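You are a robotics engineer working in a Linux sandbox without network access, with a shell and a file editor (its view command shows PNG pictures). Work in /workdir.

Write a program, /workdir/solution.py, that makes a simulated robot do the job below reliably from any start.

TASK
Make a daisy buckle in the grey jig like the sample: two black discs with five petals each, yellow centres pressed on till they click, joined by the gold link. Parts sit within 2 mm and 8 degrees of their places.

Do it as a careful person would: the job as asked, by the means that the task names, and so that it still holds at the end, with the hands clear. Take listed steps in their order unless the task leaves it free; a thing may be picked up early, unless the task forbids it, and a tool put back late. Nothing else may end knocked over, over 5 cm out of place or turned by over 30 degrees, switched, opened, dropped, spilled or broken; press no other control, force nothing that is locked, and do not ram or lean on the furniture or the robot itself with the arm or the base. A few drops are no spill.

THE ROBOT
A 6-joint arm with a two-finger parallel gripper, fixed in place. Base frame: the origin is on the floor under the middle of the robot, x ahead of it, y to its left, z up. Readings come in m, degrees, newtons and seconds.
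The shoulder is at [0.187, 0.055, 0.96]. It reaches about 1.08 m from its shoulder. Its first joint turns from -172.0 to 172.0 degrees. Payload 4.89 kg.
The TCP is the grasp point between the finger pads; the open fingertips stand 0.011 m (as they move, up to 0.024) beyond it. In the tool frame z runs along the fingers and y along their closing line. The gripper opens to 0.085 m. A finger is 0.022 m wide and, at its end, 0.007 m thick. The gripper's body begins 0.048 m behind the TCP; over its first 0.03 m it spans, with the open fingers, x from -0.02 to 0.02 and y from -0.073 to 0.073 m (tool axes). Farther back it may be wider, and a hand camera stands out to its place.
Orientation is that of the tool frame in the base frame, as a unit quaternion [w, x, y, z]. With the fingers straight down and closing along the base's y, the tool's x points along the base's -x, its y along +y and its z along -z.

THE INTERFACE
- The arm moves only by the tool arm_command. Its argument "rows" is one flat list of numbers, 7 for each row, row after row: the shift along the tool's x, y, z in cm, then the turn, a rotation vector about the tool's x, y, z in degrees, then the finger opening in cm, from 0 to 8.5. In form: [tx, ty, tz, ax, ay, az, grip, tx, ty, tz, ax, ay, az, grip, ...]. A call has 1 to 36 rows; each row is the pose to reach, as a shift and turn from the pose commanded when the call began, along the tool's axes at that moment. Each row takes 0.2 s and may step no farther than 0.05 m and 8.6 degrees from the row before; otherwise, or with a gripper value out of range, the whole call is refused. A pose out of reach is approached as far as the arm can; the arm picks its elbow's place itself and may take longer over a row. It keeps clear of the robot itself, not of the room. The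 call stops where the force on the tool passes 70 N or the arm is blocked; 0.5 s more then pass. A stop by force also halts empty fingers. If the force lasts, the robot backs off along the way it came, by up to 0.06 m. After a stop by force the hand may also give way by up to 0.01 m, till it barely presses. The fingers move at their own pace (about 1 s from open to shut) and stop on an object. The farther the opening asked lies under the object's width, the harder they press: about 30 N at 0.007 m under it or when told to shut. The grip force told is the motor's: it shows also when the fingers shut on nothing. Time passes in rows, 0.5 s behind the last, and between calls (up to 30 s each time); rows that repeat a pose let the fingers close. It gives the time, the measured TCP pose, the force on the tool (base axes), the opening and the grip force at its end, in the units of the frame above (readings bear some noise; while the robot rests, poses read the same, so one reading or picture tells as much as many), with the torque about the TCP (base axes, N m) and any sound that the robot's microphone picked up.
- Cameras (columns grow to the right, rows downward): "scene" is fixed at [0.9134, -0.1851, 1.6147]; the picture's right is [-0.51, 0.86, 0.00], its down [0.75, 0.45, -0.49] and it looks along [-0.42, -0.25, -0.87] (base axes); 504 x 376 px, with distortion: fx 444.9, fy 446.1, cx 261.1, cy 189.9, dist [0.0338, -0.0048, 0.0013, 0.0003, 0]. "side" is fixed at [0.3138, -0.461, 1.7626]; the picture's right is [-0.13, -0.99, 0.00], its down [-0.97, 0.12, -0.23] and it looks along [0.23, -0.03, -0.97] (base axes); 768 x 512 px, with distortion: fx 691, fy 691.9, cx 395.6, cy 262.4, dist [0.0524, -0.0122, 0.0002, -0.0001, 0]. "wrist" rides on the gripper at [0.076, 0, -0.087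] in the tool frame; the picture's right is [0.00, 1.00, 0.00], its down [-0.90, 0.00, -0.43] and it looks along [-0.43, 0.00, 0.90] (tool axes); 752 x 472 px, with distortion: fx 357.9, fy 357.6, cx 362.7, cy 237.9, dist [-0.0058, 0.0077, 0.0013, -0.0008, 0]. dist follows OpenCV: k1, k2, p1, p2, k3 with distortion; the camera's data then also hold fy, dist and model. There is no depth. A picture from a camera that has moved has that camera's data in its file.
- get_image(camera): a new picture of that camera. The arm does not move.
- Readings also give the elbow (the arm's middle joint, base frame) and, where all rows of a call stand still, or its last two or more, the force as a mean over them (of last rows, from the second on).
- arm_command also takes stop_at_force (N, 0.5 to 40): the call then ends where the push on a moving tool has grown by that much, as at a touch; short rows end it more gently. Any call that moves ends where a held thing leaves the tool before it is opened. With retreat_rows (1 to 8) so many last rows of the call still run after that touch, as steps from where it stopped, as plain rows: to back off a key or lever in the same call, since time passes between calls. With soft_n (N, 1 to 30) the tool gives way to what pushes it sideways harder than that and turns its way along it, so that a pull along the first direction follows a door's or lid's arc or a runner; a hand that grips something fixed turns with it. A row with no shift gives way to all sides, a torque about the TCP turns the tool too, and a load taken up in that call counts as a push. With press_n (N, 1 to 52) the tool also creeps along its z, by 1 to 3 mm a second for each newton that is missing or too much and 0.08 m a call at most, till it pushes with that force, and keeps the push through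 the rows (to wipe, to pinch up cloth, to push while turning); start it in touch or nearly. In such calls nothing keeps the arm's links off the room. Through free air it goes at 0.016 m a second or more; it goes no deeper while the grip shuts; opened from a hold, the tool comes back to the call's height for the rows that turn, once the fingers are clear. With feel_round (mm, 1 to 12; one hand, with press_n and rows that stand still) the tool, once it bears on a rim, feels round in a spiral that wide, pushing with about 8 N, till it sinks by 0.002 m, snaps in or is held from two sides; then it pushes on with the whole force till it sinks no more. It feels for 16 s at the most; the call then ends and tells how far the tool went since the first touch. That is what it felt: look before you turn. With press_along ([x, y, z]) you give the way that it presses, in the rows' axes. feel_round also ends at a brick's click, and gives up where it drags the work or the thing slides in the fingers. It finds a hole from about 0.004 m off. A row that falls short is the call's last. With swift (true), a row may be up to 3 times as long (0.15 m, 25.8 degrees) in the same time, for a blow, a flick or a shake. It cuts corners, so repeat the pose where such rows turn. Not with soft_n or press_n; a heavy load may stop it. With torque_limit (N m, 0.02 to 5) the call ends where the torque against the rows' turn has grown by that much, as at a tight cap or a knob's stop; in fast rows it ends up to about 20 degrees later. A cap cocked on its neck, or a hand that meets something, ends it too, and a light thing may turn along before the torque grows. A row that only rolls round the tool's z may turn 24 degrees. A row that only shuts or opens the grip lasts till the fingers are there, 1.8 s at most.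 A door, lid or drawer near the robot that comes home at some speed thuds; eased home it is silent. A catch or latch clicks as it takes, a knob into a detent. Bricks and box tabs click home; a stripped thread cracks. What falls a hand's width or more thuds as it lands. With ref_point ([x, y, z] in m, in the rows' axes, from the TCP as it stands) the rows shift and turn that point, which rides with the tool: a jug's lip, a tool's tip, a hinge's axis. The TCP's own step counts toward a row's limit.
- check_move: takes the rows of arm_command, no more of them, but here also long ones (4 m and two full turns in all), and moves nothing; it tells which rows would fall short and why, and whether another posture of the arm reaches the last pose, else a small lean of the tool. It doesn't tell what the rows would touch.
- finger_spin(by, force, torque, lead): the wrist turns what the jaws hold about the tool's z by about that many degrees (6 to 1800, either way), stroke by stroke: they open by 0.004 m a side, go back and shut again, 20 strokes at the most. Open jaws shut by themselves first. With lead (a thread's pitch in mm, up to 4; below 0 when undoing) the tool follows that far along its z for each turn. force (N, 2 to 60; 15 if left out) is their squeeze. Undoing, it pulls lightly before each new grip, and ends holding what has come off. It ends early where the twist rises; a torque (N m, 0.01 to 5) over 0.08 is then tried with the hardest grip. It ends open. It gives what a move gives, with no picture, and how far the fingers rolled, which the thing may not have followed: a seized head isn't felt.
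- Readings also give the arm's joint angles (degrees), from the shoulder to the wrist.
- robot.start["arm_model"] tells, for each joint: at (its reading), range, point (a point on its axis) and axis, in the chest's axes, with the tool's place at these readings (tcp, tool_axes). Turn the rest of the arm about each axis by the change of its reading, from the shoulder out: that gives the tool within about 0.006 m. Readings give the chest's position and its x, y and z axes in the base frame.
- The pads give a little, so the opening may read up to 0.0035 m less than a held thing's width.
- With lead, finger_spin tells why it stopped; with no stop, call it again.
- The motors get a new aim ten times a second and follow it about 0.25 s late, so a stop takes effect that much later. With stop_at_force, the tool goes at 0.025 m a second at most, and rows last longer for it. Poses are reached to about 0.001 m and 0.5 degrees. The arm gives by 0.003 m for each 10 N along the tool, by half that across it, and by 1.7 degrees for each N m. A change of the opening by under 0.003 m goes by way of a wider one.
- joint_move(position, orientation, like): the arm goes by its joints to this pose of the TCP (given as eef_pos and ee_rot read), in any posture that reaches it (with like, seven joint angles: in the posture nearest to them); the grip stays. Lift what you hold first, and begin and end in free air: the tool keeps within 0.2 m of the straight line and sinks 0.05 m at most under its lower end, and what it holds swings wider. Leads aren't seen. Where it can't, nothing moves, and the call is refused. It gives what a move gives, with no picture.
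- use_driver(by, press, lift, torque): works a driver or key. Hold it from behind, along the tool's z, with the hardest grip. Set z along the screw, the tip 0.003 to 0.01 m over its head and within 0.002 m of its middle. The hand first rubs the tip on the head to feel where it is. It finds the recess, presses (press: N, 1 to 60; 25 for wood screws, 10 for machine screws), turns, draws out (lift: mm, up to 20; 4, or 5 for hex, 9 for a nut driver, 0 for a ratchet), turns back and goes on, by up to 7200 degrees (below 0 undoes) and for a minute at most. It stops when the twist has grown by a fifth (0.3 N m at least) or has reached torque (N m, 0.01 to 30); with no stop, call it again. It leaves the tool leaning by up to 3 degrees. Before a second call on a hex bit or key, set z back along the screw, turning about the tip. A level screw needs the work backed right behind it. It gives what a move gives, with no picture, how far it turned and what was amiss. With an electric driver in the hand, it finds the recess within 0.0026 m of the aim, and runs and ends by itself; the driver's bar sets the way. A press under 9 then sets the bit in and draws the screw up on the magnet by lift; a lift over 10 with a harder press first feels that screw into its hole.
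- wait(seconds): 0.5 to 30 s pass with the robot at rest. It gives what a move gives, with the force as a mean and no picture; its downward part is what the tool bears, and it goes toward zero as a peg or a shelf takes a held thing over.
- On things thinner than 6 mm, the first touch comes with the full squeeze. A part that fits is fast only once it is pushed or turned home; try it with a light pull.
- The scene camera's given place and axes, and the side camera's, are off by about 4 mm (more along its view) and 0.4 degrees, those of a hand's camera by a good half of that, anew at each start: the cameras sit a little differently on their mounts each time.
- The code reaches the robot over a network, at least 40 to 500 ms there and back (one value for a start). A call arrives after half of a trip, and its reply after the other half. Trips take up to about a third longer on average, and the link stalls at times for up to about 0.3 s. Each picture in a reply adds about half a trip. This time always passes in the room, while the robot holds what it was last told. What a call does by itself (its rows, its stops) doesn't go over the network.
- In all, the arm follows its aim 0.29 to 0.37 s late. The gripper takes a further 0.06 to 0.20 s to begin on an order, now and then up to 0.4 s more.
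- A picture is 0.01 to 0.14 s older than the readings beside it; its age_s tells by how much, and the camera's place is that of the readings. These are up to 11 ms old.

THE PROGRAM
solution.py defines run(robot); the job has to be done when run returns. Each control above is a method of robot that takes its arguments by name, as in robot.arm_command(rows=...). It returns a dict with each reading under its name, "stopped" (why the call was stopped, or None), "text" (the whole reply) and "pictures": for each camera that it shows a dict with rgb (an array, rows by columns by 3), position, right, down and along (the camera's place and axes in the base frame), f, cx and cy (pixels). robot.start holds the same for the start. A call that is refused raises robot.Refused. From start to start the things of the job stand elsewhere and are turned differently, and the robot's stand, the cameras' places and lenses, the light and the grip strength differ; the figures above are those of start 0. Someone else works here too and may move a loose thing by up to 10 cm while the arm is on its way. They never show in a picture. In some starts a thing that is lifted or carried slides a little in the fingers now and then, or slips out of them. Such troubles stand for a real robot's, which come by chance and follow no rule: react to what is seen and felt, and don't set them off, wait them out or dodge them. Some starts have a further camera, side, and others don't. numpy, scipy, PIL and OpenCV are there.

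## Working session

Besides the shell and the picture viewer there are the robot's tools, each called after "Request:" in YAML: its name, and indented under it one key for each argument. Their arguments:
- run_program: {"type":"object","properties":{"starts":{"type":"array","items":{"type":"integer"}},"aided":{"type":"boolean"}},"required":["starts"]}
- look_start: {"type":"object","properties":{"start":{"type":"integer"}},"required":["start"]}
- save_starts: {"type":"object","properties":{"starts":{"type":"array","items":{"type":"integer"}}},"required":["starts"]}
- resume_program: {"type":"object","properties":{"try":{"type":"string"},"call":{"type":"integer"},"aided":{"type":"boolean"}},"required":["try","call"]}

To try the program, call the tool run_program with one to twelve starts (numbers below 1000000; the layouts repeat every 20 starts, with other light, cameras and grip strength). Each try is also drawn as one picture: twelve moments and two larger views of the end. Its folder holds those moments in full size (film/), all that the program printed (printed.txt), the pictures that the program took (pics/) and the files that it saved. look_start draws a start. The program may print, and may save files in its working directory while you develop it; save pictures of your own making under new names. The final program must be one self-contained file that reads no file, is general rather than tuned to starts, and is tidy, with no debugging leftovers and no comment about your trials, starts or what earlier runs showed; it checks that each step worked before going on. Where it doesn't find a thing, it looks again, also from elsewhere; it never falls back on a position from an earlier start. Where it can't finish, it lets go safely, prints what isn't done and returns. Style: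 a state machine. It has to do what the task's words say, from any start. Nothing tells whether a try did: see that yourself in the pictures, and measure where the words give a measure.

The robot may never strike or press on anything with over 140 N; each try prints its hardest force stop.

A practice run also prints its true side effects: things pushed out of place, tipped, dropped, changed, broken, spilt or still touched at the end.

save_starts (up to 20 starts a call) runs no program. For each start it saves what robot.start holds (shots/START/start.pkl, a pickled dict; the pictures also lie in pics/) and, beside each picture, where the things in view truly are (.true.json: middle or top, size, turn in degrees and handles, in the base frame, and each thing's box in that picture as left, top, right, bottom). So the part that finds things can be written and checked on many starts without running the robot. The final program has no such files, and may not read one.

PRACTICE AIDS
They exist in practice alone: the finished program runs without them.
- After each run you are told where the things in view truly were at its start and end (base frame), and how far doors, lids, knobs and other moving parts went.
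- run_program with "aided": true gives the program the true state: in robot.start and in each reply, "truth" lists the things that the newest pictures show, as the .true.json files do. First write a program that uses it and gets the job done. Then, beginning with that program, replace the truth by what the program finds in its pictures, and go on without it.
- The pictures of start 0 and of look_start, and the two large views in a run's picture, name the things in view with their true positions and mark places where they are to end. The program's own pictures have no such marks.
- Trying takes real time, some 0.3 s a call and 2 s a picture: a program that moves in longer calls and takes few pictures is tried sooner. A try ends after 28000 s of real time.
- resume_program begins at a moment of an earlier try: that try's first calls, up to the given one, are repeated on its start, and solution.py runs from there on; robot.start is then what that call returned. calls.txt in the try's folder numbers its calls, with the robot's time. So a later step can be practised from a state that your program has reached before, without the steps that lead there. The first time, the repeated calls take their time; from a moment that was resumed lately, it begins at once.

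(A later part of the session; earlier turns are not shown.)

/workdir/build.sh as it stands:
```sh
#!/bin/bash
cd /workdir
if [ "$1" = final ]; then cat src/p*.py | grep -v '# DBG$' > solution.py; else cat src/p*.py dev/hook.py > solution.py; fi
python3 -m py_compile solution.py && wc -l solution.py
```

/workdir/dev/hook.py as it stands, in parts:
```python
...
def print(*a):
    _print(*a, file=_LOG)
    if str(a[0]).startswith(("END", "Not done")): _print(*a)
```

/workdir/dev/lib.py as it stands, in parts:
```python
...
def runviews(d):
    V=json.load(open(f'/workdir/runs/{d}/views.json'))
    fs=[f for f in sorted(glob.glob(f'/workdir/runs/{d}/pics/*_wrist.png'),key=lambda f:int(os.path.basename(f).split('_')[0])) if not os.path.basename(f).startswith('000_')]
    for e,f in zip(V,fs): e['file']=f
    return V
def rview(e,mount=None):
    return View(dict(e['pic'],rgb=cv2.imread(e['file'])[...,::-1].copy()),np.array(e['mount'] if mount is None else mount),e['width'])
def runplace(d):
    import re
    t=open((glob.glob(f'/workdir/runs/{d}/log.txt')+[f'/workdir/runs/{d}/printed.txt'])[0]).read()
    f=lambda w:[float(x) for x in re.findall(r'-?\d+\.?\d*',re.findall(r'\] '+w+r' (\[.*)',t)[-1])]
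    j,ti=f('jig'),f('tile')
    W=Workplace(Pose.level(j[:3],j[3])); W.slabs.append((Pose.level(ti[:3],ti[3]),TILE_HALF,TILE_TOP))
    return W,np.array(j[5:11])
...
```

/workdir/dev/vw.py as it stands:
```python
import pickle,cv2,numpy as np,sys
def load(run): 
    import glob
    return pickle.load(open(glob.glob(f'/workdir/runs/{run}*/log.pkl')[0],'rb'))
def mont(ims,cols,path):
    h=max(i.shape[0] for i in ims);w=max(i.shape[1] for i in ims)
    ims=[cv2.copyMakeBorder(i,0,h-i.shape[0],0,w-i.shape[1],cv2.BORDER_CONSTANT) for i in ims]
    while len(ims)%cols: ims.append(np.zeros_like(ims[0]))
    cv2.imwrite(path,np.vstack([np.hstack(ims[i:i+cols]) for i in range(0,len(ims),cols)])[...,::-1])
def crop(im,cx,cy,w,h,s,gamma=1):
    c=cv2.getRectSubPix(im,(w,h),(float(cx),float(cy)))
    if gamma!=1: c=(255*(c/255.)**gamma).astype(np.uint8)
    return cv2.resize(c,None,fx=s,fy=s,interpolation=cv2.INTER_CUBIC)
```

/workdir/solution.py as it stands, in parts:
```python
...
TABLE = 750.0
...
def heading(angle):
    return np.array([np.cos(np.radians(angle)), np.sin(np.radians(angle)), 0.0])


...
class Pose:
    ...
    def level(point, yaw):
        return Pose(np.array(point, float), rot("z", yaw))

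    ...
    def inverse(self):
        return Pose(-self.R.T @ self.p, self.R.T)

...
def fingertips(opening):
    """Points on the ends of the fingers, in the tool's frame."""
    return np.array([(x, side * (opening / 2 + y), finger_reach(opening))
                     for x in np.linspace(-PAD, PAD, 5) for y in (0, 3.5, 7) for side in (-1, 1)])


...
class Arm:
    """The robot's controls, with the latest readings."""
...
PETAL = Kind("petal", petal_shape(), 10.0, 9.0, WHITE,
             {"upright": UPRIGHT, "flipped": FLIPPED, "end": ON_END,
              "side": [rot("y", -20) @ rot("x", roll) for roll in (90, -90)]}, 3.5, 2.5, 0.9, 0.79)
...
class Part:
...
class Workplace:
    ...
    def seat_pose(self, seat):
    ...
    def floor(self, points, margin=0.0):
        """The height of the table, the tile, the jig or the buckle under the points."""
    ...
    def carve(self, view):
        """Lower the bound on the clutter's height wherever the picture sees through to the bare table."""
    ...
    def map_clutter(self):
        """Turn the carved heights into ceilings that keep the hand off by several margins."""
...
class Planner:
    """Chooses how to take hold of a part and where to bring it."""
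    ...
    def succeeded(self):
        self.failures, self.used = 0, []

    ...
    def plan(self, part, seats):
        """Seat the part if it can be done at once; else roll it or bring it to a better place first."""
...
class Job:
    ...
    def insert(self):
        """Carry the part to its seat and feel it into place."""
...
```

```bash
cd /workdir && cp sol_025.py solution.py; python3 dev/brief.py 030 | cut -c1-260
```

```text
== 030_start216 27
 [jig [ 584.84 -510.04  750.  ] 89.98 0.86 [-0.66  0.32  0.83 ] [DROP pushed petal petal [-65. 245.]] [DROP pushed petal petal [-13. 310.]] [DROP pushed petal petal [-159.  205.]] [DROP pushed petal petal [-46. 196.]] SURVEY
27: d upri 0.95 (-136,-266)y173 | seat l0 c1 w58 pre 0.81/0.37 g58.0 hand -0.7,0.1,-0 s0.69 feel 2.1 2.1 2.3 2.5 -0.1
31: p upri 0.93 (-157,209)y-42 NB(p 13.3 0.81) | down l-12 c4 w18 pre 0.72/0.47 g18.4
37: p upri 0.96 (-161,197)y134 | seat l0 c0 w12 pre 0.69/0.36 g12.1 hand -0.7,0.8,-15 s0.93 feel !! the petal has slid in the fingers
40: p upri 0.96 (9,392)y-59 | seat l0 c0 w12 pre 0.67/0.27 g12.0 hand -0.5,1.0,-21 s0.91 feel !! the petal has slid in the fingers
43: p upri 0.97 (9,392)y-50 | seat l7 c1 w12 pre 0.80/0.19 g12.2 !! a move was stopped: the held thing left the tool; SURVEY [stray p 0.75 10,27]
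54: p side 0.70 (10,27)y-21 | down l0 c1 w10 pre 0.59/0.33 g10.0
66: p upri 0.90 (-45,206)y16 NB(p 13.7 0.68) | down l0 c2 w18 pre 0.72/0.08 g18.2
76: p upri 0.96 (-70,245)y-10 NB(p 16.1 0.74) | down l0 c4 w12 pre 0.87/0.19 g11.9
86: p upri 0.93 (-17,306)y-119 NB(p 11.7 0.74) | down l-12 c10 w13 pre 0.62/0.80 g12.2
96: p side 0.75 (-136,-56)y-141 >0.75 y-141 m+0+1 | roll l0 c1 w18 pre 0.65/0.38 g18.2
100: p upri 0.97 (-142,-57)y-78 | seat l0 c1 w12 pre 0.88/0.20 g11.8 hand -0.9,-0.2,0 s0.92 feel 2.0 2.1 2.6 2.6 -0.0
108: c side 0.86 (48,159)y85 >0.86 y84 m+0+0+0+0 | down l-24 c4 w13 pre 0.71/0.56 g12.5
114: c side 0.83 (8,392)y146 >0.83 y145 m+0+0+1+0 | roll l0 c0 w13 pre 0.78/0.18 g12.3
120: c upri 0.98 (6,388)y163 | seat l0 c0 w13 pre 0.88/0.14 g12.9 hand -0.6,-0.1,0 s0.90 feel 1.9 press 0.00 ] 1 True press -0.10None True
126: l upri 0.71 (-127,24)y-112 | seat l0 c0 w13 pre 0.88/0.22 g12.7 hand 0.8,-0.2,1 s0.70 feel 8.0 8.9 2.0 [END setbacks 3 transfers 26 pictures 131]
== 030_start217 22
 [jig [ 685.17 -360.05  750.  ] 89.97 0.87 [-1.23  1.47  2.28 ] [DROP pushed petal centre [  7. 118.]] [DROP pushed petal petal [-38. 183.]] [DROP pushed petal petal [-10. 419.]] SURVEY
31: p upri 0.95 (-6,433)y-103 NB(p 22.0 0.79) | seat l0 c7 w12 pre 0.76/0.44 g12.0 hand -0.4,0.3,2 s0.80 feel 2.1 -0.5
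35: p upri 0.16 (-17,424)y74 NOSHOW
36: p upri 0.94 (5,120)y101 NB(c 12.3 0.81) | down l0 c6 w18 pre 0.77/0.43 g18.3
42: p upri 0.97 (59,238)y-164 | seat l14 c5 w12 pre 0.80/0.34 g11.9 hand -0.3,-0.4,0 s0.86 feel -0.2
58: p upri 0.95 (-37,189)y2 NB(p 12.2 0.67) | down l0 c2 w18 pre 0.63/0.37 g18.4
81: p upri 0.94 (37,-56)y174 | down l-12 c2 w12 pre 0.64/0.53 g11.9
85: p end 0.52 (99,-200)y123 NOSHOW
90: c upri 0.99 (34,169)y-120 | seat l0 c0 w13 pre 0.18/1.65 !! the centre has gone from its place SURVEY
105: c upri 0.97 (16,114)y118 | seat l0 c0 w13 pre 0.89/0.58 g12.8 hand -0.6,0.0,0 s0.86 feel 1.4 press -0.20None True press -0.10None True
111: l upri 0.75 (-117,57)y176 | seat l0 c0 w13 pre 0.85/0.18 g13.1 hand 0.4,0.0,0 s0.71 feel 0.5 [END setbacks 1 transfers 19 pictures 116]
== 030_start221 19
 [jig [ 635.24 -459.92  750.  ] 89.93 0.85 [ 1.4   0.19 -3.64 ] [DROP pushed petal petal [  4. 353.]] [DROP pushed petal petal [-32. 185.]] SURVEY
31: p upri 0.94 (-2,355)y-103 NB(p 14.3 0.81) | down l0 c2 w18 pre 0.67/0.69 g18.1
53: p upri 0.96 (30,283)y-151 | seat l0 c0 w12 pre 0.11/0.81 !! the petal has gone from its place SURVEY
64: p upri 0.97 (-33,194)y-2 NB(p 13.9 0.59) | down l0 c3 w18 pre 0.73/1.18 g18.3
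90: c upri 0.99 (66,203)y136 | seat l0 c2 w13 pre 0.85/0.57 g12.9 hand -0.9,0.1,0 s0.87 feel 1.8 press 0.203] 1 True press -0.20None True
96: l upri 0.73 (-110,-55)y-84 | seat l0 c0 w13 pre 0.81/0.10 g12.7 hand 0.2,0.4,0 s0.80 feel 0.3 [END setbacks 1 transfers 18 pictures 101]
== 030_start224 20
 [jig [ 735.15 -409.87  750.  ] 90.03 0.86 [ 1.03 -0.12 -3.08 ] [DROP pushed petal petal [-46. 196.]] [DROP pushed petal petal [-29. 140.]] [DROP pushed petal petal [  6. 243.]] SURVEY
39: p upri 0.94 (-38,195)y17 NB(p 14.5 0.71) | seat l-14 c1 w12 pre 0.48/0.66 g11.9 hand -1.2,-0.1,-1 s0.88 feel 2.2 -0.3
43: p upri 0.95 (-2,244)y-75 NB(p 16.1 0.75) | down l0 c2 w18 pre 0.75/0.48 g18.5
53: p upri 0.92 (-20,143)y-57 NB(p 14.9 0.74) | down l0 c3 w18 pre 0.69/0.34 g18.4
63: p upri 0.95 (-40,303)y120 | seat l0 c0 w12 pre 0.61/0.91 g12.2 hand -0.8,-0.2,0 s0.91 feel 1.5 2.1 2.0 1.9 2.7 2.5 2.5 2.4 2.6 -0.1
67: p upri 0.94 (-161,264)y47 | seat l0 c0 w12 pre 0.68/0.66 g12.0 hand -0.5,-0.2,2 s0.95 feel 2.4 2.0 2.5 2.0 2.6 2.3 2.7 2.2 2.5 2.1 0.1
75: c upri 0.99 (63,171)y-1 | seat l0 c1 w13 pre 0.29/0.75 !! the centre has gone from its place SURVEY
86: c upri 0.99 (68,108)y-164 | seat l0 c5 w13 pre 0.08/1.42 !! the centre has gone from its place SURVEY
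101: c upri 0.99 (61,270)y2 | seat l0 c0 w13 pre 0.79/0.57 g12.9 hand -1.2,-0.2,0 s0.85 feel 1.5 press -0.30None True press -0.20None True
107: l upri 0.75 (-77,3)y100 | seat l0 c0 w13 pre 0.89/0.70 g13.3 hand -0.7,0.0,1 s0.80 feel 0.4 [END setbacks 2 transfers 19 pictures 112]
== 030_start226 24
 [jig [ 584.92 -359.81  750.  ] 89.91 0.87 [ 0.75  0.59 -0.35 ] [DROP pushed petal petal [-24. 306.]] [DROP pushed petal petal [-16. 198.]] SURVEY
27: d upri 0.96 (-130,-49)y28 | seat l0 c0 w58 pre 0.81/0.40 g57.7 !! a move was stopped: the held thing left the tool; SURVEY [stray d 0.68 -1,-43]
38: d upri 0.84 (-1,-42)y96 | down l0 c0 w58 pre 0.61/0.40 g58.1
50: p upri 0.72 (10,338)y90 | down l-12 c2 w12 pre 0.45/1.19 g11.9
64: p upri 0.93 (10,278)y-38 | seat l0 c0 w12 pre 0.59/0.34 g11.9 hand -0.1,-0.1,0 s0.93 feel 1.8 1.9 1.6 1.9 1.5 2.6 -0.2
68: p upri 0.92 (-99,189)y46 | seat l0 c0 w12 pre 0.61/0.25 g12.1 hand -2.9,-0.2,3 s0.89 feel !! the petal has slid in the fingers
75: p upri 0.92 (-13,204)y123 NB(p 12.3 0.65) | down l0 c9 w13 pre 0.81/0.60 g11.8
94: p upri 0.40 (98,-193)y-87 NOSHOW SURVEY
104: p upri 0.94 (-19,309)y-14 NB(p 11.7 0.67) | down l0 c9 w13 pre 0.66/0.49 g12.1
106: p upri 0.95 (8,408)y-179 | seat l0 c0 w12 pre 0.76/0.53 g12.2 hand -0.2,0.0,1 s0.92 feel 1.9 2.4 1.9 2.1 -0.1
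119: c upri 0.98 (35,96)y176 | down l-12 c2 w13 pre 0.55/0.83 g12.9
126: l upri 0.72 (-151,57)y-134 | seat l0 c0 w13 pre 0.90/0.29 g12.6 hand -0.1,0.1,-0 s0.77 feel 6.8 0.6 [END setbacks 2 transfers 22 pictures 131]
== 030_start229 28
 [jig [ 735.05 -559.4   750.  ] 90.00 0.84 [-0.54 -0.82  1.26 ] [DROP pushed petal petal [  6. 243.]] [DROP pushed petal centre [-81. -15.]] SURVEY
21: d upri 0.96 (-5,-153)y-58 | down l-12 c2 w58 pre 0.86/0.32 g57.8
27: d upri 0.96 (-107,-170)y125 | seat l-8 c1 w58 pre 0.81/0.39 g57.6 hand -1.3,0.7,-1 s0.77 feel 3.0 2.2 1.6 1.6 1.8 1.9 3.3 1.4 1.7 1.7 1.2 1.9 1.5 1.9 4.2 2.9 1.8 1.5 1.4 2.0 1.7 !! the disc does not go into its place
35: p upri 0.95 (-87,-14)y60 | down l0 c2 w18 pre 0.84/0.76 g18.5
37: p upri 0.97 (-135,24)y-59 | seat l0 c0 w12 pre 0.75/0.29 g11.9 hand -0.2,0.5,0 s0.93 feel 2.1 2.0 2.2 -0.1 [stray p 0.50 -12,7]
41: p side 0.55 (1,9)y0 NOSHOW
42: p upri 0.94 (-72,83)y1 | seat l0 c0 w12 pre 0.68/0.18 g11.9 hand -0.2,0.6,0 s0.94 feel 1.4 2.3 1.9 1.9 2.3 -0.2
46: p upri 0.94 (62,262)y-153 | seat l-7 c5 w12 pre 0.75/0.40 g12.0 hand -0.2,0.7,0 s0.94 feel -0.4
50: p upri 0.55 (-63,326)y27 | down l-12 c7 w18 pre 0.53/1.13 g11.9
52: p upri 0.97 (-64,393)y-177 | seat l0 c0 w12 pre 0.72/0.76 g11.9 hand -1.0,0.9,-10 s0.92 feel !! the petal has slid in the fingers
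59: p upri 0.80 (8,238)y-167 NB(p 11.5 0.70) | down l0 c3 w18 pre 0.50/0.21 g18.3
61: p upri 0.95 (-72,392)y-107 | seat l0 c0 w12 pre 0.79/0.92 g11.9 hand -0.7,0.5,1 s0.94 feel 2.7 2.8 -0.2 [stray p 0.53 -12,7]
65: p upri 0.48 (1,5)y118 NOSHOW
66: p upri 0.97 (-46,244)y2 | seat l0 c0 w12 pre 0.64/0.67 g12.0 hand -0.3,0.2,2 s0.94 feel -0.3 [stray p 0.52 -12,7]
70: p upri 0.45 (1,6)y125 NOSHOW
71: p upri 0.91 (7,249)y6 | seat l0 c0 w12 pre 0.62/0.45 g12.1 hand 0.0,-0.1,-1 s0.93 feel -0.1 [stray p 0.52 -13,7]
75: p end 0.65 (-2,8)y96 NOSHOW
80: p upri 0.96 (-46,292)y8 | seat l0 c1 w12 pre 0.79/0.93 g11.7 hand -0.8,0.2,0 s0.92 feel 2.0 1.3 2.0 2.4 2.7 1.4 2.5 2.4 2.7 -0.2
88: c upri 0.98 (68,197)y165 | seat l0 c1 w13 pre 0.78/0.58 g12.9 hand -0.6,0.5,0 s0.86 feel 2.2 [stray p 0.51 -12,7]
92: p upri 0.47 (0,6)y130 NOSHOW press -0.20None True
94: c upri 0.99 (91,14)y91 | down l-12 c3 w13 pre 0.92/1.15 g13.0
101: l upri 0.85 (-66,-15)y-36 | seat l0 c0 w13 pre 0.82/0.33 g13.3 hand 0.1,0.3,-0 s0.87 feel 0.2 [END setbacks 2 transfers 22 pictures 106]
```

```bash
cd /workdir && cat > dev/t_bump.py <<'E'
import sys; sys.path.insert(0,'/workdir/dev')
exec(open('/workdir/dev/lib.py').read())
run='030_start229'; V=runviews(run); W,m=runplace(run)
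class R: start=pickle.load(open(sorted(glob.glob('/workdir/shots/*/start.pkl'))[0],'rb'))
arm=Arm(R); P=Planner(arm,W)
for e in V[:12]: W.carve(rview(e,m))
for d in W.discs: d.found=W.seat_pose(d); d.filled=True
W.heights[W.floor(W.plan.grid,5)>TABLE]=0; W.map_clutter()
rng=np.random.default_rng(1); counts=[]
for k in range(16):
    part=Part(PETAL,Pose.level((683,-290,761),rng.uniform(0,360)),'upright',0.95,True,True)
    other=Part(PETAL,Pose.level(part.pose.p+13.5*heading(part.pose.yaw+rng.choice([90,-90])+rng.uniform(-40,40)),part.pose.yaw+rng.choice([0,180])+rng.uniform(-20,20)))
    P.succeeded(); W.loose=[]
    for n in range(12):
        t=P.plan(part,W.seats[2:12]); g=t.grasp
        tips=g.hand(fingertips(g.opening)); l=other.pose.inverse()(tips)
        if not np.any(np.hypot(l[:,0]/9.5,l[:,1]/6.2)<1): break
        tips[:,2]=766; P.bumps.append(tips); P.failures+=1
    counts.append(n)
print('bumps before a free grasp, neighbour unseen:',counts)
E
python3 dev/t_bump.py; ./build.sh final; grep -c "DBG\|debug\|open(" solution.py; awk 'length>120' solution.py | wc -l; diff sol_025.py solution.py; python3 -m pyflakes solution.py 2>&1 | head
```

```text
bumps before a free grasp, neighbour unseen: [5, 3, 1, 1, 3, 1, 1, 1, 1, 1, 1, 1, 1, 3, 3, 1]
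1663 solution.py
0
0
907a908,915
>     def neighbours(self, view, part):
>         """The parts that lie so close to this one that they merge with it in pictures from afar."""
>         middle, corners, radius = part.pose.p, part.kind.shape.corners, part.kind.radius
>         ground = np.median(view.colours(at_height(middle, self.floor(middle)) + circle(radius + 3)), axis=0)
>         rest = view.painted([part.pose(corners + unit(corners))], (0.8 * ground).tolist())
>         found = self.search([rest], Plan(middle, (radius + 40,) * 2, 1.5), middle[2] - TABLE)
>         return [other for other in found if other.score > 0.5 and 8 < spacing(other.pose.p, middle) < radius + 20]
> 
949,950c957,958
<     def crowding(self, points, part):
<         """How many of the points run into loose parts other than this one."""
---
>     def crowding(self, points):
>         """How many of the points come close to loose parts; those that run into one count twice."""
952,956c960,964
<         for other in self.loose:
<             if not same_thing(part, other):
<                 frame = Pose.level(other.pose.p, other.pose.yaw).inverse()
<                 local = frame(points) / (abs(frame(other.pose(other.kind.shape.corners))).max(0) + 4.0)
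<                 count += np.sum((np.hypot(local[:, 0], local[:, 1]) < 1) & (local[:, 2] < 1))
---
>         for part in self.loose:
>             frame = Pose.level(part.pose.p, part.pose.yaw).inverse()
>             half = abs(frame(part.pose(part.kind.shape.corners))).max(0)
>             x, y, z = (frame(points)[:, None] / [half + 4.0, half + 1.0]).T
>             count += np.sum((np.hypot(x, y) < 1) & (z < 1))
1027a1036
>         self.bumps = []        # the fingertips each time that they have come down on something since then
1030c1039
<         self.failures, self.used = 0, []
---
>         self.failures, self.used, self.bumps = 0, [], []
1037a1047,1054
>     def obstruction(self, points):
>         """The cost of what is seen, and of what has been felt, to be in the way of the points."""
>         cost = self.place.clutter_cost(points) + 3 * self.place.crowding(points)
>         for tips in self.bumps:
>             x, y, z = (points[:, None] - tips).T
>             cost += 12 * np.any((np.hypot(x, y) < 3.5) & (z < 0), axis=1).mean()
>         return cost
> 
1053,1054c1070
<         points = hand(hand_points(width + play))
<         cost = (self.place.clutter_cost(points) + 3 * self.place.crowding(points, part) + abs(lean) / 10
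---
>         cost = (self.obstruction(hand(hand_points(width + play))) + self.place.crowding(hand(fingertips(width)))
1056c1072
<                 + (height - least) + (10 - play) / 3 + 1.5 * self.whim())
---
>                 + abs(lean) / 10 + (height - least) + (10 - play) / 3 + 1.5 * self.whim())
1128,1129c1144
<         return (self.place.clutter_cost(points) + 3 * self.place.crowding(points, grasp.part)
<                 + 3 * np.sum(points[:, 2] < self.place.floor(points, 5) - 1))
---
>         return self.obstruction(points) + 3 * np.sum(points[:, 2] < self.place.floor(points, 5) - 1)
1286a1302
>             self.planner.bumps.append(self.arm.pose(fingertips(self.arm.width)))
1431c1447,1448
<         place.loose = [other for other in place.loose if not same_thing(part, other)] + [part]
---
>         group = [part] + place.neighbours(view, part)
>         place.loose = [other for other in place.loose if not any(same_thing(near, other) for near in group)] + group
python3.13: No module named pyflakes
```

```bash
cd /workdir && cp solution.py sol_031.py
```

```text
(no output)
```

Request:
run_program:
  starts: [300,301,302,303,304,305,306,307,308,309]

```text
start 300: the program ran to its end; ended at 577 s after 464 calls; force stops 0; side effects: none; picture: runs/031_start300/film.png
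truly, at the start (base frame, m): black buckle disc middle [0.539, -0.584, 0.757], turned -16.0 degrees; white petal middle [0.517, -0.172, 0.761], turned 140.0 degrees; white petal middle [0.498, -0.246, 0.761], turned 128.0 degrees; white petal middle [0.505, -0.294, 0.761], turned 32.0 degrees; white petal middle [0.48, -0.4, 0.755], turned -38.0 degrees; white petal middle [0.549, -0.144, 0.761], turned 14.0 degrees; black buckle disc middle [0.636, -0.62, 0.757], turned -90.0 degrees; white petal middle [0.555, -0.192, 0.761], turned 10.0 degrees; white petal middle [0.585, -0.268, 0.761], turned 90.0 degrees; white petal middle [0.554, -0.378, 0.755], turned 41.0 degrees; white petal middle [0.695, -0.182, 0.755], turned 151.0 degrees; white petal middle [0.694, -0.229, 0.755], turned 90.0 degrees; gold link middle [0.477, -0.482, 0.754], turned 128.0 degrees; yellow daisy centre middle [0.707, -0.264, 0.756], turned 98.0 degrees; yellow daisy centre middle [0.628, -0.348, 0.756], turned -2.0 degrees; petal tile middle [0.559, -0.216, 0.753], turned -81.0 degrees
truly, at the end (base frame, m): black buckle disc middle [0.636, -0.422, 0.765], turned -91.0 degrees; white petal middle [0.625, -0.489, 0.769], turned 126.0 degrees; white petal middle [0.626, -0.43, 0.769], turned -127.0 degrees; white petal middle [0.635, -0.52, 0.769], turned -89.0 degrees; white petal middle [0.651, -0.508, 0.769], turned -17.0 degrees; white petal middle [0.646, -0.431, 0.769], turned -53.0 degrees; black buckle disc middle [0.635, -0.497, 0.765], turned 90.0 degrees; white petal middle [0.619, -0.508, 0.769], turned -162.0 degrees; white petal middle [0.636, -0.4, 0.769], turned 90.0 degrees; white petal middle [0.652, -0.411, 0.769], turned 16.0 degrees; white petal middle [0.62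, -0.411, 0.769], turned 161.0 degrees; white petal middle [0.644, -0.489, 0.769], turned 55.0 degrees; gold link middle [0.635, -0.459, 0.767], turned 89.0 degrees; yellow daisy centre middle [0.635, -0.503, 0.773], turned 80.0 degrees; yellow daisy centre middle [0.636, -0.417, 0.773], turned 9.0 degrees; rinse glass middle [0.788, -0.54, 0.796], turned 90.0 degrees
truly, parts that move: dial turns from 0 (shut) to 355 (open) degrees: 0 at the start, 0 to 0 on the way, 0 at the end
Setback: the petal has slid in the fingers
The buckle is assembled.

start 301: the program ran to its end; ended at 559 s after 465 calls; force stops 0; side effects: none; picture: runs/031_start301/film.png
truly, at the start (base frame, m): black buckle disc middle [0.521, -0.636, 0.757], turned -180.0 degrees; white petal middle [0.594, -0.089, 0.755], turned -107.0 degrees; white petal middle [0.47, -0.172, 0.755], turned -157.0 degrees; white petal middle [0.473, -0.27, 0.755], turned 84.0 degrees; white petal middle [0.478, -0.436, 0.755], turned 15.0 degrees; white petal middle [0.638, -0.106, 0.755], turned 146.0 degrees; black buckle disc middle [0.619, -0.62, 0.757], turned -78.0 degrees; white petal middle [0.599, -0.226, 0.761], turned 8.0 degrees; white petal middle [0.604, -0.274, 0.761], turned 19.0 degrees; white petal middle [0.608, -0.322, 0.761], turned 16.0 degrees; white petal middle [0.665, -0.176, 0.761], turned -151.0 degrees; white petal middle [0.651, -0.222, 0.761], turned 9.0 degrees; gold link middle [0.525, -0.515, 0.754], turned 96.0 degrees; yellow daisy centre middle [0.701, -0.257, 0.756], turned -168.0 degrees; yellow daisy centre middle [0.707, -0.471, 0.756], turned 19.0 degrees; petal tile middle [0.602, -0.25, 0.753], turned -83.0 degrees
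truly, at the end (base frame, m): black buckle disc middle [0.634, -0.422, 0.765], turned -90.0 degrees; white petal middle [0.651, -0.508, 0.769], turned -18.0 degrees; white petal middle [0.644, -0.43, 0.769], turned -55.0 degrees; white petal middle [0.644, -0.489, 0.769], turned 55.0 degrees; white petal middle [0.634, -0.519, 0.769], turned -89.0 degrees; white petal middle [0.65, -0.412, 0.769], turned 16.0 degrees; black buckle disc middle [0.634, -0.497, 0.765], turned 90.0 degrees; white petal middle [0.624, -0.489, 0.769], turned 127.0 degrees; white petal middle [0.634, -0.4, 0.769], turned 90.0 degrees; white petal middle [0.618, -0.411, 0.769], turned 162.0 degrees; white petal middle [0.624, -0.43, 0.769], turned -126.0 degrees; white petal middle [0.618, -0.508, 0.769], turned -161.0 degrees; gold link middle [0.634, -0.459, 0.767], turned 89.0 degrees; yellow daisy centre middle [0.634, -0.503, 0.773], turned -166.0 degrees; yellow daisy centre middle [0.634, -0.417, 0.773], turned 19.0 degrees; rinse glass middle [0.788, -0.54, 0.796], turned 90.0 degrees
truly, parts that move: dial turns from 0 (shut) to 355 (open) degrees: 0 at the start, 0 to 0 on the way, 0 at the end
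The buckle is assembled.

start 302: the program ran to its end; ended at 659 s after 466 calls; force stops 0; side effects: none; picture: runs/031_start302/film.png
truly, at the start (base frame, m): black buckle disc middle [0.452, -0.666, 0.757], turned 22.0 degrees; white petal middle [0.458, -0.187, 0.758], turned -59.0 degrees; white petal middle [0.425, -0.302, 0.755], turned 131.0 degrees; white petal middle [0.425, -0.416, 0.755], turned 127.0 degrees; white petal middle [0.464, -0.396, 0.759], turned -73.0 degrees; white petal middle [0.519, -0.151, 0.755], turned 77.0 degrees; black buckle disc middle [0.565, -0.661, 0.757], turned -74.0 degrees; white petal middle [0.539, -0.266, 0.761], turned 2.0 degrees; white petal middle [0.539, -0.314, 0.761], turned 13.0 degrees; white petal middle [0.531, -0.375, 0.761], turned -172.0 degrees; white petal middle [0.658, -0.193, 0.755], turned 98.0 degrees; white petal middle [0.591, -0.266, 0.761], turned 4.0 degrees; gold link middle [0.467, -0.449, 0.754], turned 122.0 degrees; yellow daisy centre middle [0.64, -0.292, 0.756], turned -38.0 degrees; yellow daisy centre middle [0.624, -0.365, 0.762], turned 82.0 degrees; bead jar lid middle [0.7, -0.402, 0.816], turned 82.0 degrees
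truly, at the end (base frame, m): black buckle disc middle [0.585, -0.472, 0.765], turned -90.0 degrees; white petal middle [0.585, -0.569, 0.769], turned -90.0 degrees; white petal middle [0.569, -0.461, 0.769], turned 161.0 degrees; white petal middle [0.595, -0.538, 0.769], turned 54.0 degrees; white petal middle [0.601, -0.558, 0.769], turned -19.0 degrees; white petal middle [0.601, -0.461, 0.769], turned 17.0 degrees; black buckle disc middle [0.585, -0.547, 0.765], turned 90.0 degrees; white petal middle [0.575, -0.48, 0.769], turned -127.0 degrees; white petal middle [0.594, -0.481, 0.769], turned -55.0 degrees; white petal middle [0.569, -0.558, 0.769], turned -162.0 degrees; white petal middle [0.584, -0.449, 0.769], turned 89.0 degrees; white petal middle [0.575, -0.538, 0.769], turned 126.0 degrees; gold link middle [0.584, -0.51, 0.767], turned 91.0 degrees; yellow daisy centre middle [0.585, -0.466, 0.773], turned -53.0 degrees; yellow daisy centre middle [0.585, -0.552, 0.773], turned 79.0 degrees; dial middle [0.705, -0.695, 0.798], turned to 0.0 degrees (shut 0.0, open 355.0)
truly, parts that move: dial turns from 0 (shut) to 355 (open) degrees: 0 at the start, 0 to 0 on the way, 0 at the end
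Setback: the petal has gone from its place
The buckle is assembled.

start 303: the program ran to its end; ended at 696 s after 551 calls; force stops 0; side effects: none; picture: runs/031_start303/film.png
truly, at the start (base frame, m): black buckle disc middle [0.535, -0.545, 0.757], turned -10.0 degrees; white petal middle [0.475, -0.114, 0.755], turned -64.0 degrees; white petal middle [0.537, -0.166, 0.761], turned -7.0 degrees; white petal middle [0.483, -0.256, 0.755], turned -7.0 degrees; white petal middle [0.471, -0.316, 0.755], turned -21.0 degrees; white petal middle [0.589, -0.118, 0.761], turned 7.0 degrees; black buckle disc middle [0.632, -0.575, 0.757], turned -74.0 degrees; white petal middle [0.589, -0.166, 0.761], turned 2.0 degrees; white petal middle [0.589, -0.214, 0.761], turned 13.0 degrees; white petal middle [0.565, -0.311, 0.755], turned -14.0 degrees; white petal middle [0.567, -0.034, 0.755], turned -143.0 degrees; white petal middle [0.701, -0.175, 0.755], turned -84.0 degrees; gold link middle [0.554, -0.348, 0.754], turned -54.0 degrees; yellow daisy centre middle [0.627, -0.213, 0.762], turned -40.0 degrees; yellow daisy centre middle [0.608, -0.289, 0.762], turned 134.0 degrees; petal tile middle [0.59, -0.19, 0.753], turned -88.0 degrees
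truly, at the end (base frame, m): black buckle disc middle [0.635, -0.447, 0.765], turned 90.0 degrees; white petal middle [0.645, -0.438, 0.769], turned 54.0 degrees; white petal middle [0.619, -0.458, 0.769], turned -161.0 degrees; white petal middle [0.635, -0.469, 0.769], turned -89.0 degrees; white petal middle [0.644, -0.381, 0.769], turned -54.0 degrees; white petal middle [0.634, -0.35, 0.769], turned 91.0 degrees; black buckle disc middle [0.635, -0.373, 0.765], turned -90.0 degrees; white petal middle [0.625, -0.381, 0.769], turned -125.0 degrees; white petal middle [0.625, -0.439, 0.769], turned 126.0 degrees; white petal middle [0.65, -0.362, 0.769], turned 18.0 degrees; white petal middle [0.651, -0.457, 0.769], turned -18.0 degrees; white petal middle [0.618, -0.362, 0.769], turned 161.0 degrees; gold link middle [0.634, -0.41, 0.767], turned -90.0 degrees; yellow daisy centre middle [0.635, -0.367, 0.773], turned -42.0 degrees; yellow daisy centre middle [0.635, -0.452, 0.773], turned 133.0 degrees; rinse glass middle [0.788, -0.49, 0.796], turned 90.0 degrees
truly, parts that move: dial turns from 0 (shut) to 355 (open) degrees: 0 at the start, 0 to 0 on the way, 0 at the end
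The buckle is assembled.

start 304: the program ran to its end; ended at 575 s after 460 calls; force stops 0; side effects: none; picture: runs/031_start304/film.png
truly, at the start (base frame, m): black buckle disc middle [0.606, -0.522, 0.757], turned 159.0 degrees; white petal middle [0.651, -0.059, 0.755], turned -36.0 degrees; white petal middle [0.574, -0.145, 0.755], turned 48.0 degrees; white petal middle [0.651, -0.207, 0.761], turned -104.0 degrees; white petal middle [0.651, -0.286, 0.761], turned 48.0 degrees; white petal middle [0.695, -0.107, 0.761], turned 120.0 degrees; black buckle disc middle [0.717, -0.558, 0.757], turned -64.0 degrees; white petal middle [0.673, -0.164, 0.761], turned -77.0 degrees; white petal middle [0.689, -0.214, 0.761], turned 13.0 degrees; white petal middle [0.707, -0.269, 0.761], turned -56.0 degrees; white petal middle [0.755, -0.003, 0.755], turned 156.0 degrees; white petal middle [0.741, -0.166, 0.761], turned 4.0 degrees; gold link middle [0.658, -0.407, 0.754], turned -80.0 degrees; yellow daisy centre middle [0.797, -0.14, 0.756], turned 90.0 degrees; yellow daisy centre middle [0.798, -0.234, 0.756], turned 118.0 degrees
truly, at the end (base frame, m): black buckle disc middle [0.736, -0.372, 0.765], turned -90.0 degrees; white petal middle [0.751, -0.459, 0.769], turned -18.0 degrees; white petal middle [0.745, -0.38, 0.769], turned -54.0 degrees; white petal middle [0.719, -0.459, 0.769], turned -162.0 degrees; white petal middle [0.725, -0.44, 0.769], turned 126.0 degrees; white petal middle [0.745, -0.439, 0.769], turned 54.0 degrees; black buckle disc middle [0.735, -0.448, 0.765], turned 90.0 degrees; white petal middle [0.726, -0.38, 0.769], turned -126.0 degrees; white petal middle [0.736, -0.349, 0.769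], turned 89.0 degrees; white petal middle [0.735, -0.47, 0.769], turned -89.0 degrees; white petal middle [0.752, -0.361, 0.769], turned 18.0 degrees; white petal middle [0.72, -0.361, 0.769], turned 160.0 degrees; gold link middle [0.735, -0.41, 0.767], turned -92.0 degrees; yellow daisy centre middle [0.735, -0.453, 0.773], turned 91.0 degrees; yellow daisy centre middle [0.736, -0.366, 0.773], turned 131.0 degrees; dial middle [0.855, -0.595, 0.798], turned to 0.0 degrees (shut 0.0, open 355.0)
truly, parts that move: dial turns from 0 (shut) to 355 (open) degrees: 0 at the start, 0 to 0 on the way, 0 at the end
Setback: the link has gone from its place
The buckle is assembled.

start 305: the program ran to its end; ended at 1052 s after 660 calls; force stops 0; side effects: none; picture: runs/031_start305/film.png
truly, at the start (base frame, m): black buckle disc middle [0.573, -0.549, 0.757], turned 36.0 degrees; white petal middle [0.597, -0.039, 0.755], turned -125.0 degrees; white petal middle [0.573, -0.134, 0.761], turned 31.0 degrees; white petal middle [0.568, -0.184, 0.761], turned 170.0 degrees; white petal middle [0.557, -0.272, 0.761], turned -108.0 degrees; white petal middle [0.679, -0.026, 0.755], turned -1.0 degrees; black buckle disc middle [0.681, -0.575, 0.757], turned -74.0 degrees; white petal middle [0.612, -0.17, 0.761], turned 151.0 degrees; white petal middle [0.653, -0.214, 0.761], turned 100.0 degrees; white petal middle [0.617, -0.292, 0.755], turned -30.0 degrees; white petal middle [0.775, -0.073, 0.755], turned -12.0 degrees; white petal middle [0.742, -0.104, 0.755], turned 93.0 degrees; gold link middle [0.605, -0.455, 0.754], turned -156.0 degrees; yellow daisy centre middle [0.745, -0.197, 0.756], turned 137.0 degrees; yellow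 daisy centre middle [0.704, -0.236, 0.762], turned 147.0 degrees; petal tile middle [0.629, -0.183, 0.753], turned -95.0 degrees
truly, at the end (base frame, m): black buckle disc middle [0.684, -0.372, 0.765], turned -90.0 degrees; white petal middle [0.701, -0.361, 0.769], turned 17.0 degrees; white petal middle [0.668, -0.361, 0.769], turned 161.0 degrees; white petal middle [0.675, -0.38, 0.769], turned -127.0 degrees; white petal middle [0.684, -0.469, 0.769], turned -89.0 degrees; white petal middle [0.7, -0.458, 0.769], turned -18.0 degrees; black buckle disc middle [0.684, -0.447, 0.765], turned 90.0 degrees; white petal middle [0.668, -0.459, 0.769], turned -163.0 degrees; white petal middle [0.674, -0.439, 0.769], turned 126.0 degrees; white petal middle [0.694, -0.38, 0.769], turned -56.0 degrees; white petal middle [0.685, -0.35, 0.769], turned 91.0 degrees; white petal middle [0.695, -0.439, 0.769], turned 55.0 degrees; gold link middle [0.684, -0.409, 0.767], turned -91.0 degrees; yellow daisy centre middle [0.684, -0.453, 0.773], turned 135.0 degrees; yellow daisy centre middle [0.685, -0.367, 0.773], turned 162.0 degrees; rinse glass middle [0.838, -0.49, 0.796], turned 90.0 degrees
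truly, parts that move: dial turns from 0 (shut) to 355 (open) degrees: 0 at the start, 0 to 0 on the way, 0 at the end
Setback: the petal has slid in the fingers
Setback: the petal has slid in the fingers
Setback: the petal does not go into its place
The buckle is assembled.

start 306: the program ran to its end; ended at 679 s after 521 calls; force stops 0; side effects: none; picture: runs/031_start306/film.png
truly, at the start (base frame, m): black buckle disc middle [0.46, -0.406, 0.757], turned 28.0 degrees; white petal middle [0.459, 0.001, 0.755], turned -79.0 degrees; white petal middle [0.413, -0.097, 0.755], turned 51.0 degrees; white petal middle [0.482, -0.258, 0.755], turned -100.0 degrees; white petal middle [0.486, -0.171, 0.761], turned 46.0 degrees; white petal middle [0.56, -0.054, 0.761], turned 3.0 degrees; black buckle disc middle [0.519, -0.514, 0.757], turned -81.0 degrees; white petal middle [0.528, -0.077, 0.761], turned -78.0 degrees; white petal middle [0.569, -0.161, 0.761], turned 113.0 degrees; white petal middle [0.564, -0.218, 0.761], turned 140.0 degrees; white petal middle [0.595, -0.022, 0.759], turned 88.0 degrees; white petal middle [0.595, -0.082, 0.761], turned -37.0 degrees; gold link middle [0.434, -0.303, 0.754], turned 46.0 degrees; yellow daisy centre middle [0.653, -0.161, 0.756], turned -113.0 degrees; yellow daisy centre middle [0.62, -0.264, 0.756], turned 109.0 degrees; petal tile middle [0.556, -0.126, 0.753], turned -93.0 degrees
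truly, at the end (base frame, m): black buckle disc middle [0.585, -0.398, 0.765], turned 89.0 degrees; white petal middle [0.601, -0.312, 0.769], turned 16.0 degrees; white petal middle [0.595, -0.389, 0.769], turned 53.0 degrees; white petal middle [0.601, -0.408, 0.769], turned -18.0 degrees; white petal middle [0.575, -0.389, 0.769], turned 124.0 degrees; white petal middle [0.585, -0.42, 0.769], turned -91.0 degrees; black buckle disc middle [0.585, -0.323, 0.765], turned -90.0 degrees; white petal middle [0.594, -0.332, 0.769], turned -54.0 degrees; white petal middle [0.568, -0.312, 0.769], turned 160.0 degrees; white petal middle [0.568, -0.408, 0.769], turned -162.0 degrees; white petal middle [0.585, -0.3, 0.769], turned 89.0 degrees; white petal middle [0.574, -0.331, 0.769], turned -127.0 degrees; gold link middle [0.586, -0.361, 0.767], turned 92.0 degrees; yellow daisy centre middle [0.585, -0.317, 0.773], turned -128.0 degrees; yellow daisy centre middle [0.585, -0.404, 0.773], turned 75.0 degrees; rinse glass middle [0.738, -0.44, 0.796], turned 90.0 degrees
truly, parts that move: dial turns from 0 (shut) to 355 (open) degrees: 0 at the start, 0 to 0 on the way, 0 at the end
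The buckle is assembled.

start 307: the program ran to its end; ended at 706 s after 529 calls; force stops 0; side effects: none; picture: runs/031_start307/film.png
truly, at the start (base frame, m): black buckle disc middle [0.611, -0.7, 0.757], turned 45.0 degrees; white petal middle [0.582, -0.223, 0.755], turned 25.0 degrees; white petal middle [0.646, -0.278, 0.761], turned -3.0 degrees; white petal middle [0.582, -0.348, 0.755], turned -166.0 degrees; white petal middle [0.59, -0.528, 0.755], turned -22.0 degrees; white petal middle [0.715, -0.237, 0.761], turned -45.0 degrees; black buckle disc middle [0.723, -0.721, 0.757], turned -71.0 degrees; white petal middle [0.698, -0.274, 0.761], turned 7.0 degrees; white petal middle [0.713, -0.312, 0.761], turned 116.0 degrees; white petal middle [0.643, -0.459, 0.755], turned -72.0 degrees; white petal middle [0.746, -0.222, 0.761], turned 3.0 degrees; white petal middle [0.749, -0.27, 0.761], turned 8.0 degrees; gold link middle [0.573, -0.565, 0.754], turned -165.0 degrees; yellow daisy centre middle [0.785, -0.338, 0.762], turned 178.0 degrees; yellow daisy centre middle [0.786, -0.385, 0.762], turned -72.0 degrees; petal tile middle [0.7, -0.298, 0.753], turned -84.0 degrees
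truly, at the end (base frame, m): black buckle disc middle [0.735, -0.597, 0.765], turned 91.0 degrees; white petal middle [0.744, -0.588, 0.769], turned 54.0 degrees; white petal middle [0.734, -0.499, 0.769], turned 90.0 degrees; white petal middle [0.751, -0.512, 0.769], turned 18.0 degrees; white petal middle [0.725, -0.53, 0.769], turned -126.0 degrees; white petal middle [0.735, -0.619, 0.769], turned -89.0 degrees; black buckle disc middle [0.735, -0.522, 0.765], turned -90.0 degrees; white petal middle [0.719, -0.511, 0.769], turned 162.0 degrees; white petal middle [0.751, -0.608, 0.769], turned -18.0 degrees; white petal middle [0.744, -0.53, 0.769], turned -55.0 degrees; white petal middle [0.724, -0.589, 0.769], turned 126.0 degrees; white petal middle [0.719, -0.608, 0.769], turned -160.0 degrees; gold link middle [0.735, -0.56, 0.767], turned 92.0 degrees; yellow daisy centre middle [0.735, -0.602, 0.773], turned 175.0 degrees; yellow daisy centre middle [0.735, -0.517, 0.773], turned -53.0 degrees; dial middle [0.855, -0.745, 0.798], turned to 0.0 degrees (shut 0.0, open 355.0)
truly, parts that move: dial turns from 0 (shut) to 355 (open) degrees: 0 at the start, 0 to 0 on the way, 0 at the end
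Setback: the petal has gone from its place
Setback: the petal has slid in the fingers
Setback: the link does not go into its place
The buckle is assembled.

start 308: the program ran to its end; ended at 814 s after 623 calls; force stops 0; side effects: none; picture: runs/031_start308/film.png
truly, at the start (base frame, m): black buckle disc middle [0.521, -0.691, 0.757], turned -67.0 degrees; white petal middle [0.625, -0.121, 0.755], turned 0.0 degrees; white petal middle [0.482, -0.276, 0.755], turned 150.0 degrees; white petal middle [0.532, -0.365, 0.761], turned 10.0 degrees; white petal middle [0.459, -0.368, 0.755], turned -119.0 degrees; white petal middle [0.535, -0.211, 0.755], turned 142.0 degrees; black buckle disc middle [0.618, -0.718, 0.757], turned -77.0 degrees; white petal middle [0.584, -0.317, 0.761], turned 2.0 degrees; white petal middle [0.569, -0.368, 0.761], turned 113.0 degrees; white petal middle [0.584, -0.413, 0.761], turned 11.0 degrees; white petal middle [0.604, -0.162, 0.755], turned -50.0 degrees; white petal middle [0.626, -0.309, 0.761], turned -166.0 degrees; gold link middle [0.522, -0.563, 0.754], turned -12.0 degrees; yellow daisy centre middle [0.607, -0.364, 0.762], turned 60.0 degrees; yellow daisy centre middle [0.634, -0.461, 0.756], turned 77.0 degrees; petal tile middle [0.585, -0.34, 0.753], turned -88.0 degrees
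truly, at the end (base frame, m): black buckle disc middle [0.635, -0.598, 0.765], turned 90.0 degrees; white petal middle [0.65, -0.512, 0.769], turned 17.0 degrees; white petal middle [0.644, -0.59, 0.769], turned 55.0 degrees; white petal middle [0.634, -0.5, 0.769], turned 88.0 degrees; white petal middle [0.645, -0.531, 0.769], turned -53.0 degrees; white petal middle [0.619, -0.512, 0.769], turned 162.0 degrees; black buckle disc middle [0.635, -0.523, 0.765], turned -89.0 degrees; white petal middle [0.619, -0.609, 0.769], turned -161.0 degrees; white petal middle [0.624, -0.531, 0.769], turned -127.0 degrees; white petal middle [0.634, -0.62, 0.769], turned -89.0 degrees; white petal middle [0.651, -0.608, 0.769], turned -18.0 degrees; white petal middle [0.625, -0.589, 0.769], turned 123.0 degrees; gold link middle [0.634, -0.561, 0.767], turned -92.0 degrees; yellow daisy centre middle [0.635, -0.603, 0.773], turned 59.0 degrees; yellow daisy centre middle [0.635, -0.517, 0.773], turned -78.0 degrees; dial middle [0.755, -0.745, 0.798], turned to 0.0 degrees (shut 0.0, open 355.0)
truly, parts that move: dial turns from 0 (shut) to 355 (open) degrees: 0 at the start, 0 to 0 on the way, 0 at the end
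Setback: the petal does not go into its place
The buckle is assembled.

start 309: the program ran to its end; ended at 843 s after 656 calls; force stops 0; side effects: none; picture: runs/031_start309/film.png
truly, at the start (base frame, m): black buckle disc middle [0.625, -0.724, 0.757], turned 125.0 degrees; white petal middle [0.672, -0.235, 0.759], turned 33.0 degrees; white petal middle [0.595, -0.435, 0.755], turned 136.0 degrees; white petal middle [0.566, -0.392, 0.755], turned -110.0 degrees; white petal middle [0.602, -0.563, 0.755], turned 64.0 degrees; white petal middle [0.689, -0.268, 0.761], turned 7.0 degrees; black buckle disc middle [0.733, -0.717, 0.757], turned -58.0 degrees; white petal middle [0.689, -0.316, 0.761], turned 2.0 degrees; white petal middle [0.718, -0.352, 0.761], turned -159.0 degrees; white petal middle [0.663, -0.477, 0.755], turned 0.0 degrees; white petal middle [0.797, -0.297, 0.755], turned -153.0 degrees; white petal middle [0.741, -0.316, 0.761], turned 4.0 degrees; gold link middle [0.648, -0.571, 0.754], turned 144.0 degrees; yellow daisy centre middle [0.803, -0.362, 0.756], turned 46.0 degrees; yellow daisy centre middle [0.827, -0.545, 0.756], turned 112.0 degrees; petal tile middle [0.69, -0.34, 0.753], turned -88.0 degrees
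truly, at the end (base frame, m): black buckle disc middle [0.735, -0.522, 0.765], turned -89.0 degrees; white petal middle [0.745, -0.53, 0.769], turned -53.0 degrees; white petal middle [0.719, -0.511, 0.769], turned 164.0 degrees; white petal middle [0.719, -0.608, 0.769], turned -161.0 degrees; white petal middle [0.745, -0.589, 0.769], turned 54.0 degrees; white petal middle [0.735, -0.5, 0.769], turned 92.0 degrees; black buckle disc middle [0.735, -0.597, 0.765], turned 90.0 degrees; white petal middle [0.725, -0.53, 0.769], turned -125.0 degrees; white petal middle [0.725, -0.589, 0.769], turned 125.0 degrees; white petal middle [0.751, -0.511, 0.769], turned 18.0 degrees; white petal middle [0.75, -0.608, 0.769], turned -19.0 degrees; white petal middle [0.734, -0.62, 0.769], turned -88.0 degrees; gold link middle [0.735, -0.56, 0.767], turned 90.0 degrees; yellow daisy centre middle [0.735, -0.516, 0.773], turned 32.0 degrees; yellow daisy centre middle [0.735, -0.603, 0.773], turned -35.0 degrees; dial middle [0.855, -0.745, 0.798], turned to 0.0 degrees (shut 0.0, open 355.0)
truly, parts that move: dial turns from 0 (shut) to 355 (open) degrees: 0 at the start, 0 to 0 on the way, 0 at the end
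Setback: the disc does not go into its place
Setback: the fingers did not get hold of the petal
The buckle is assembled.
```

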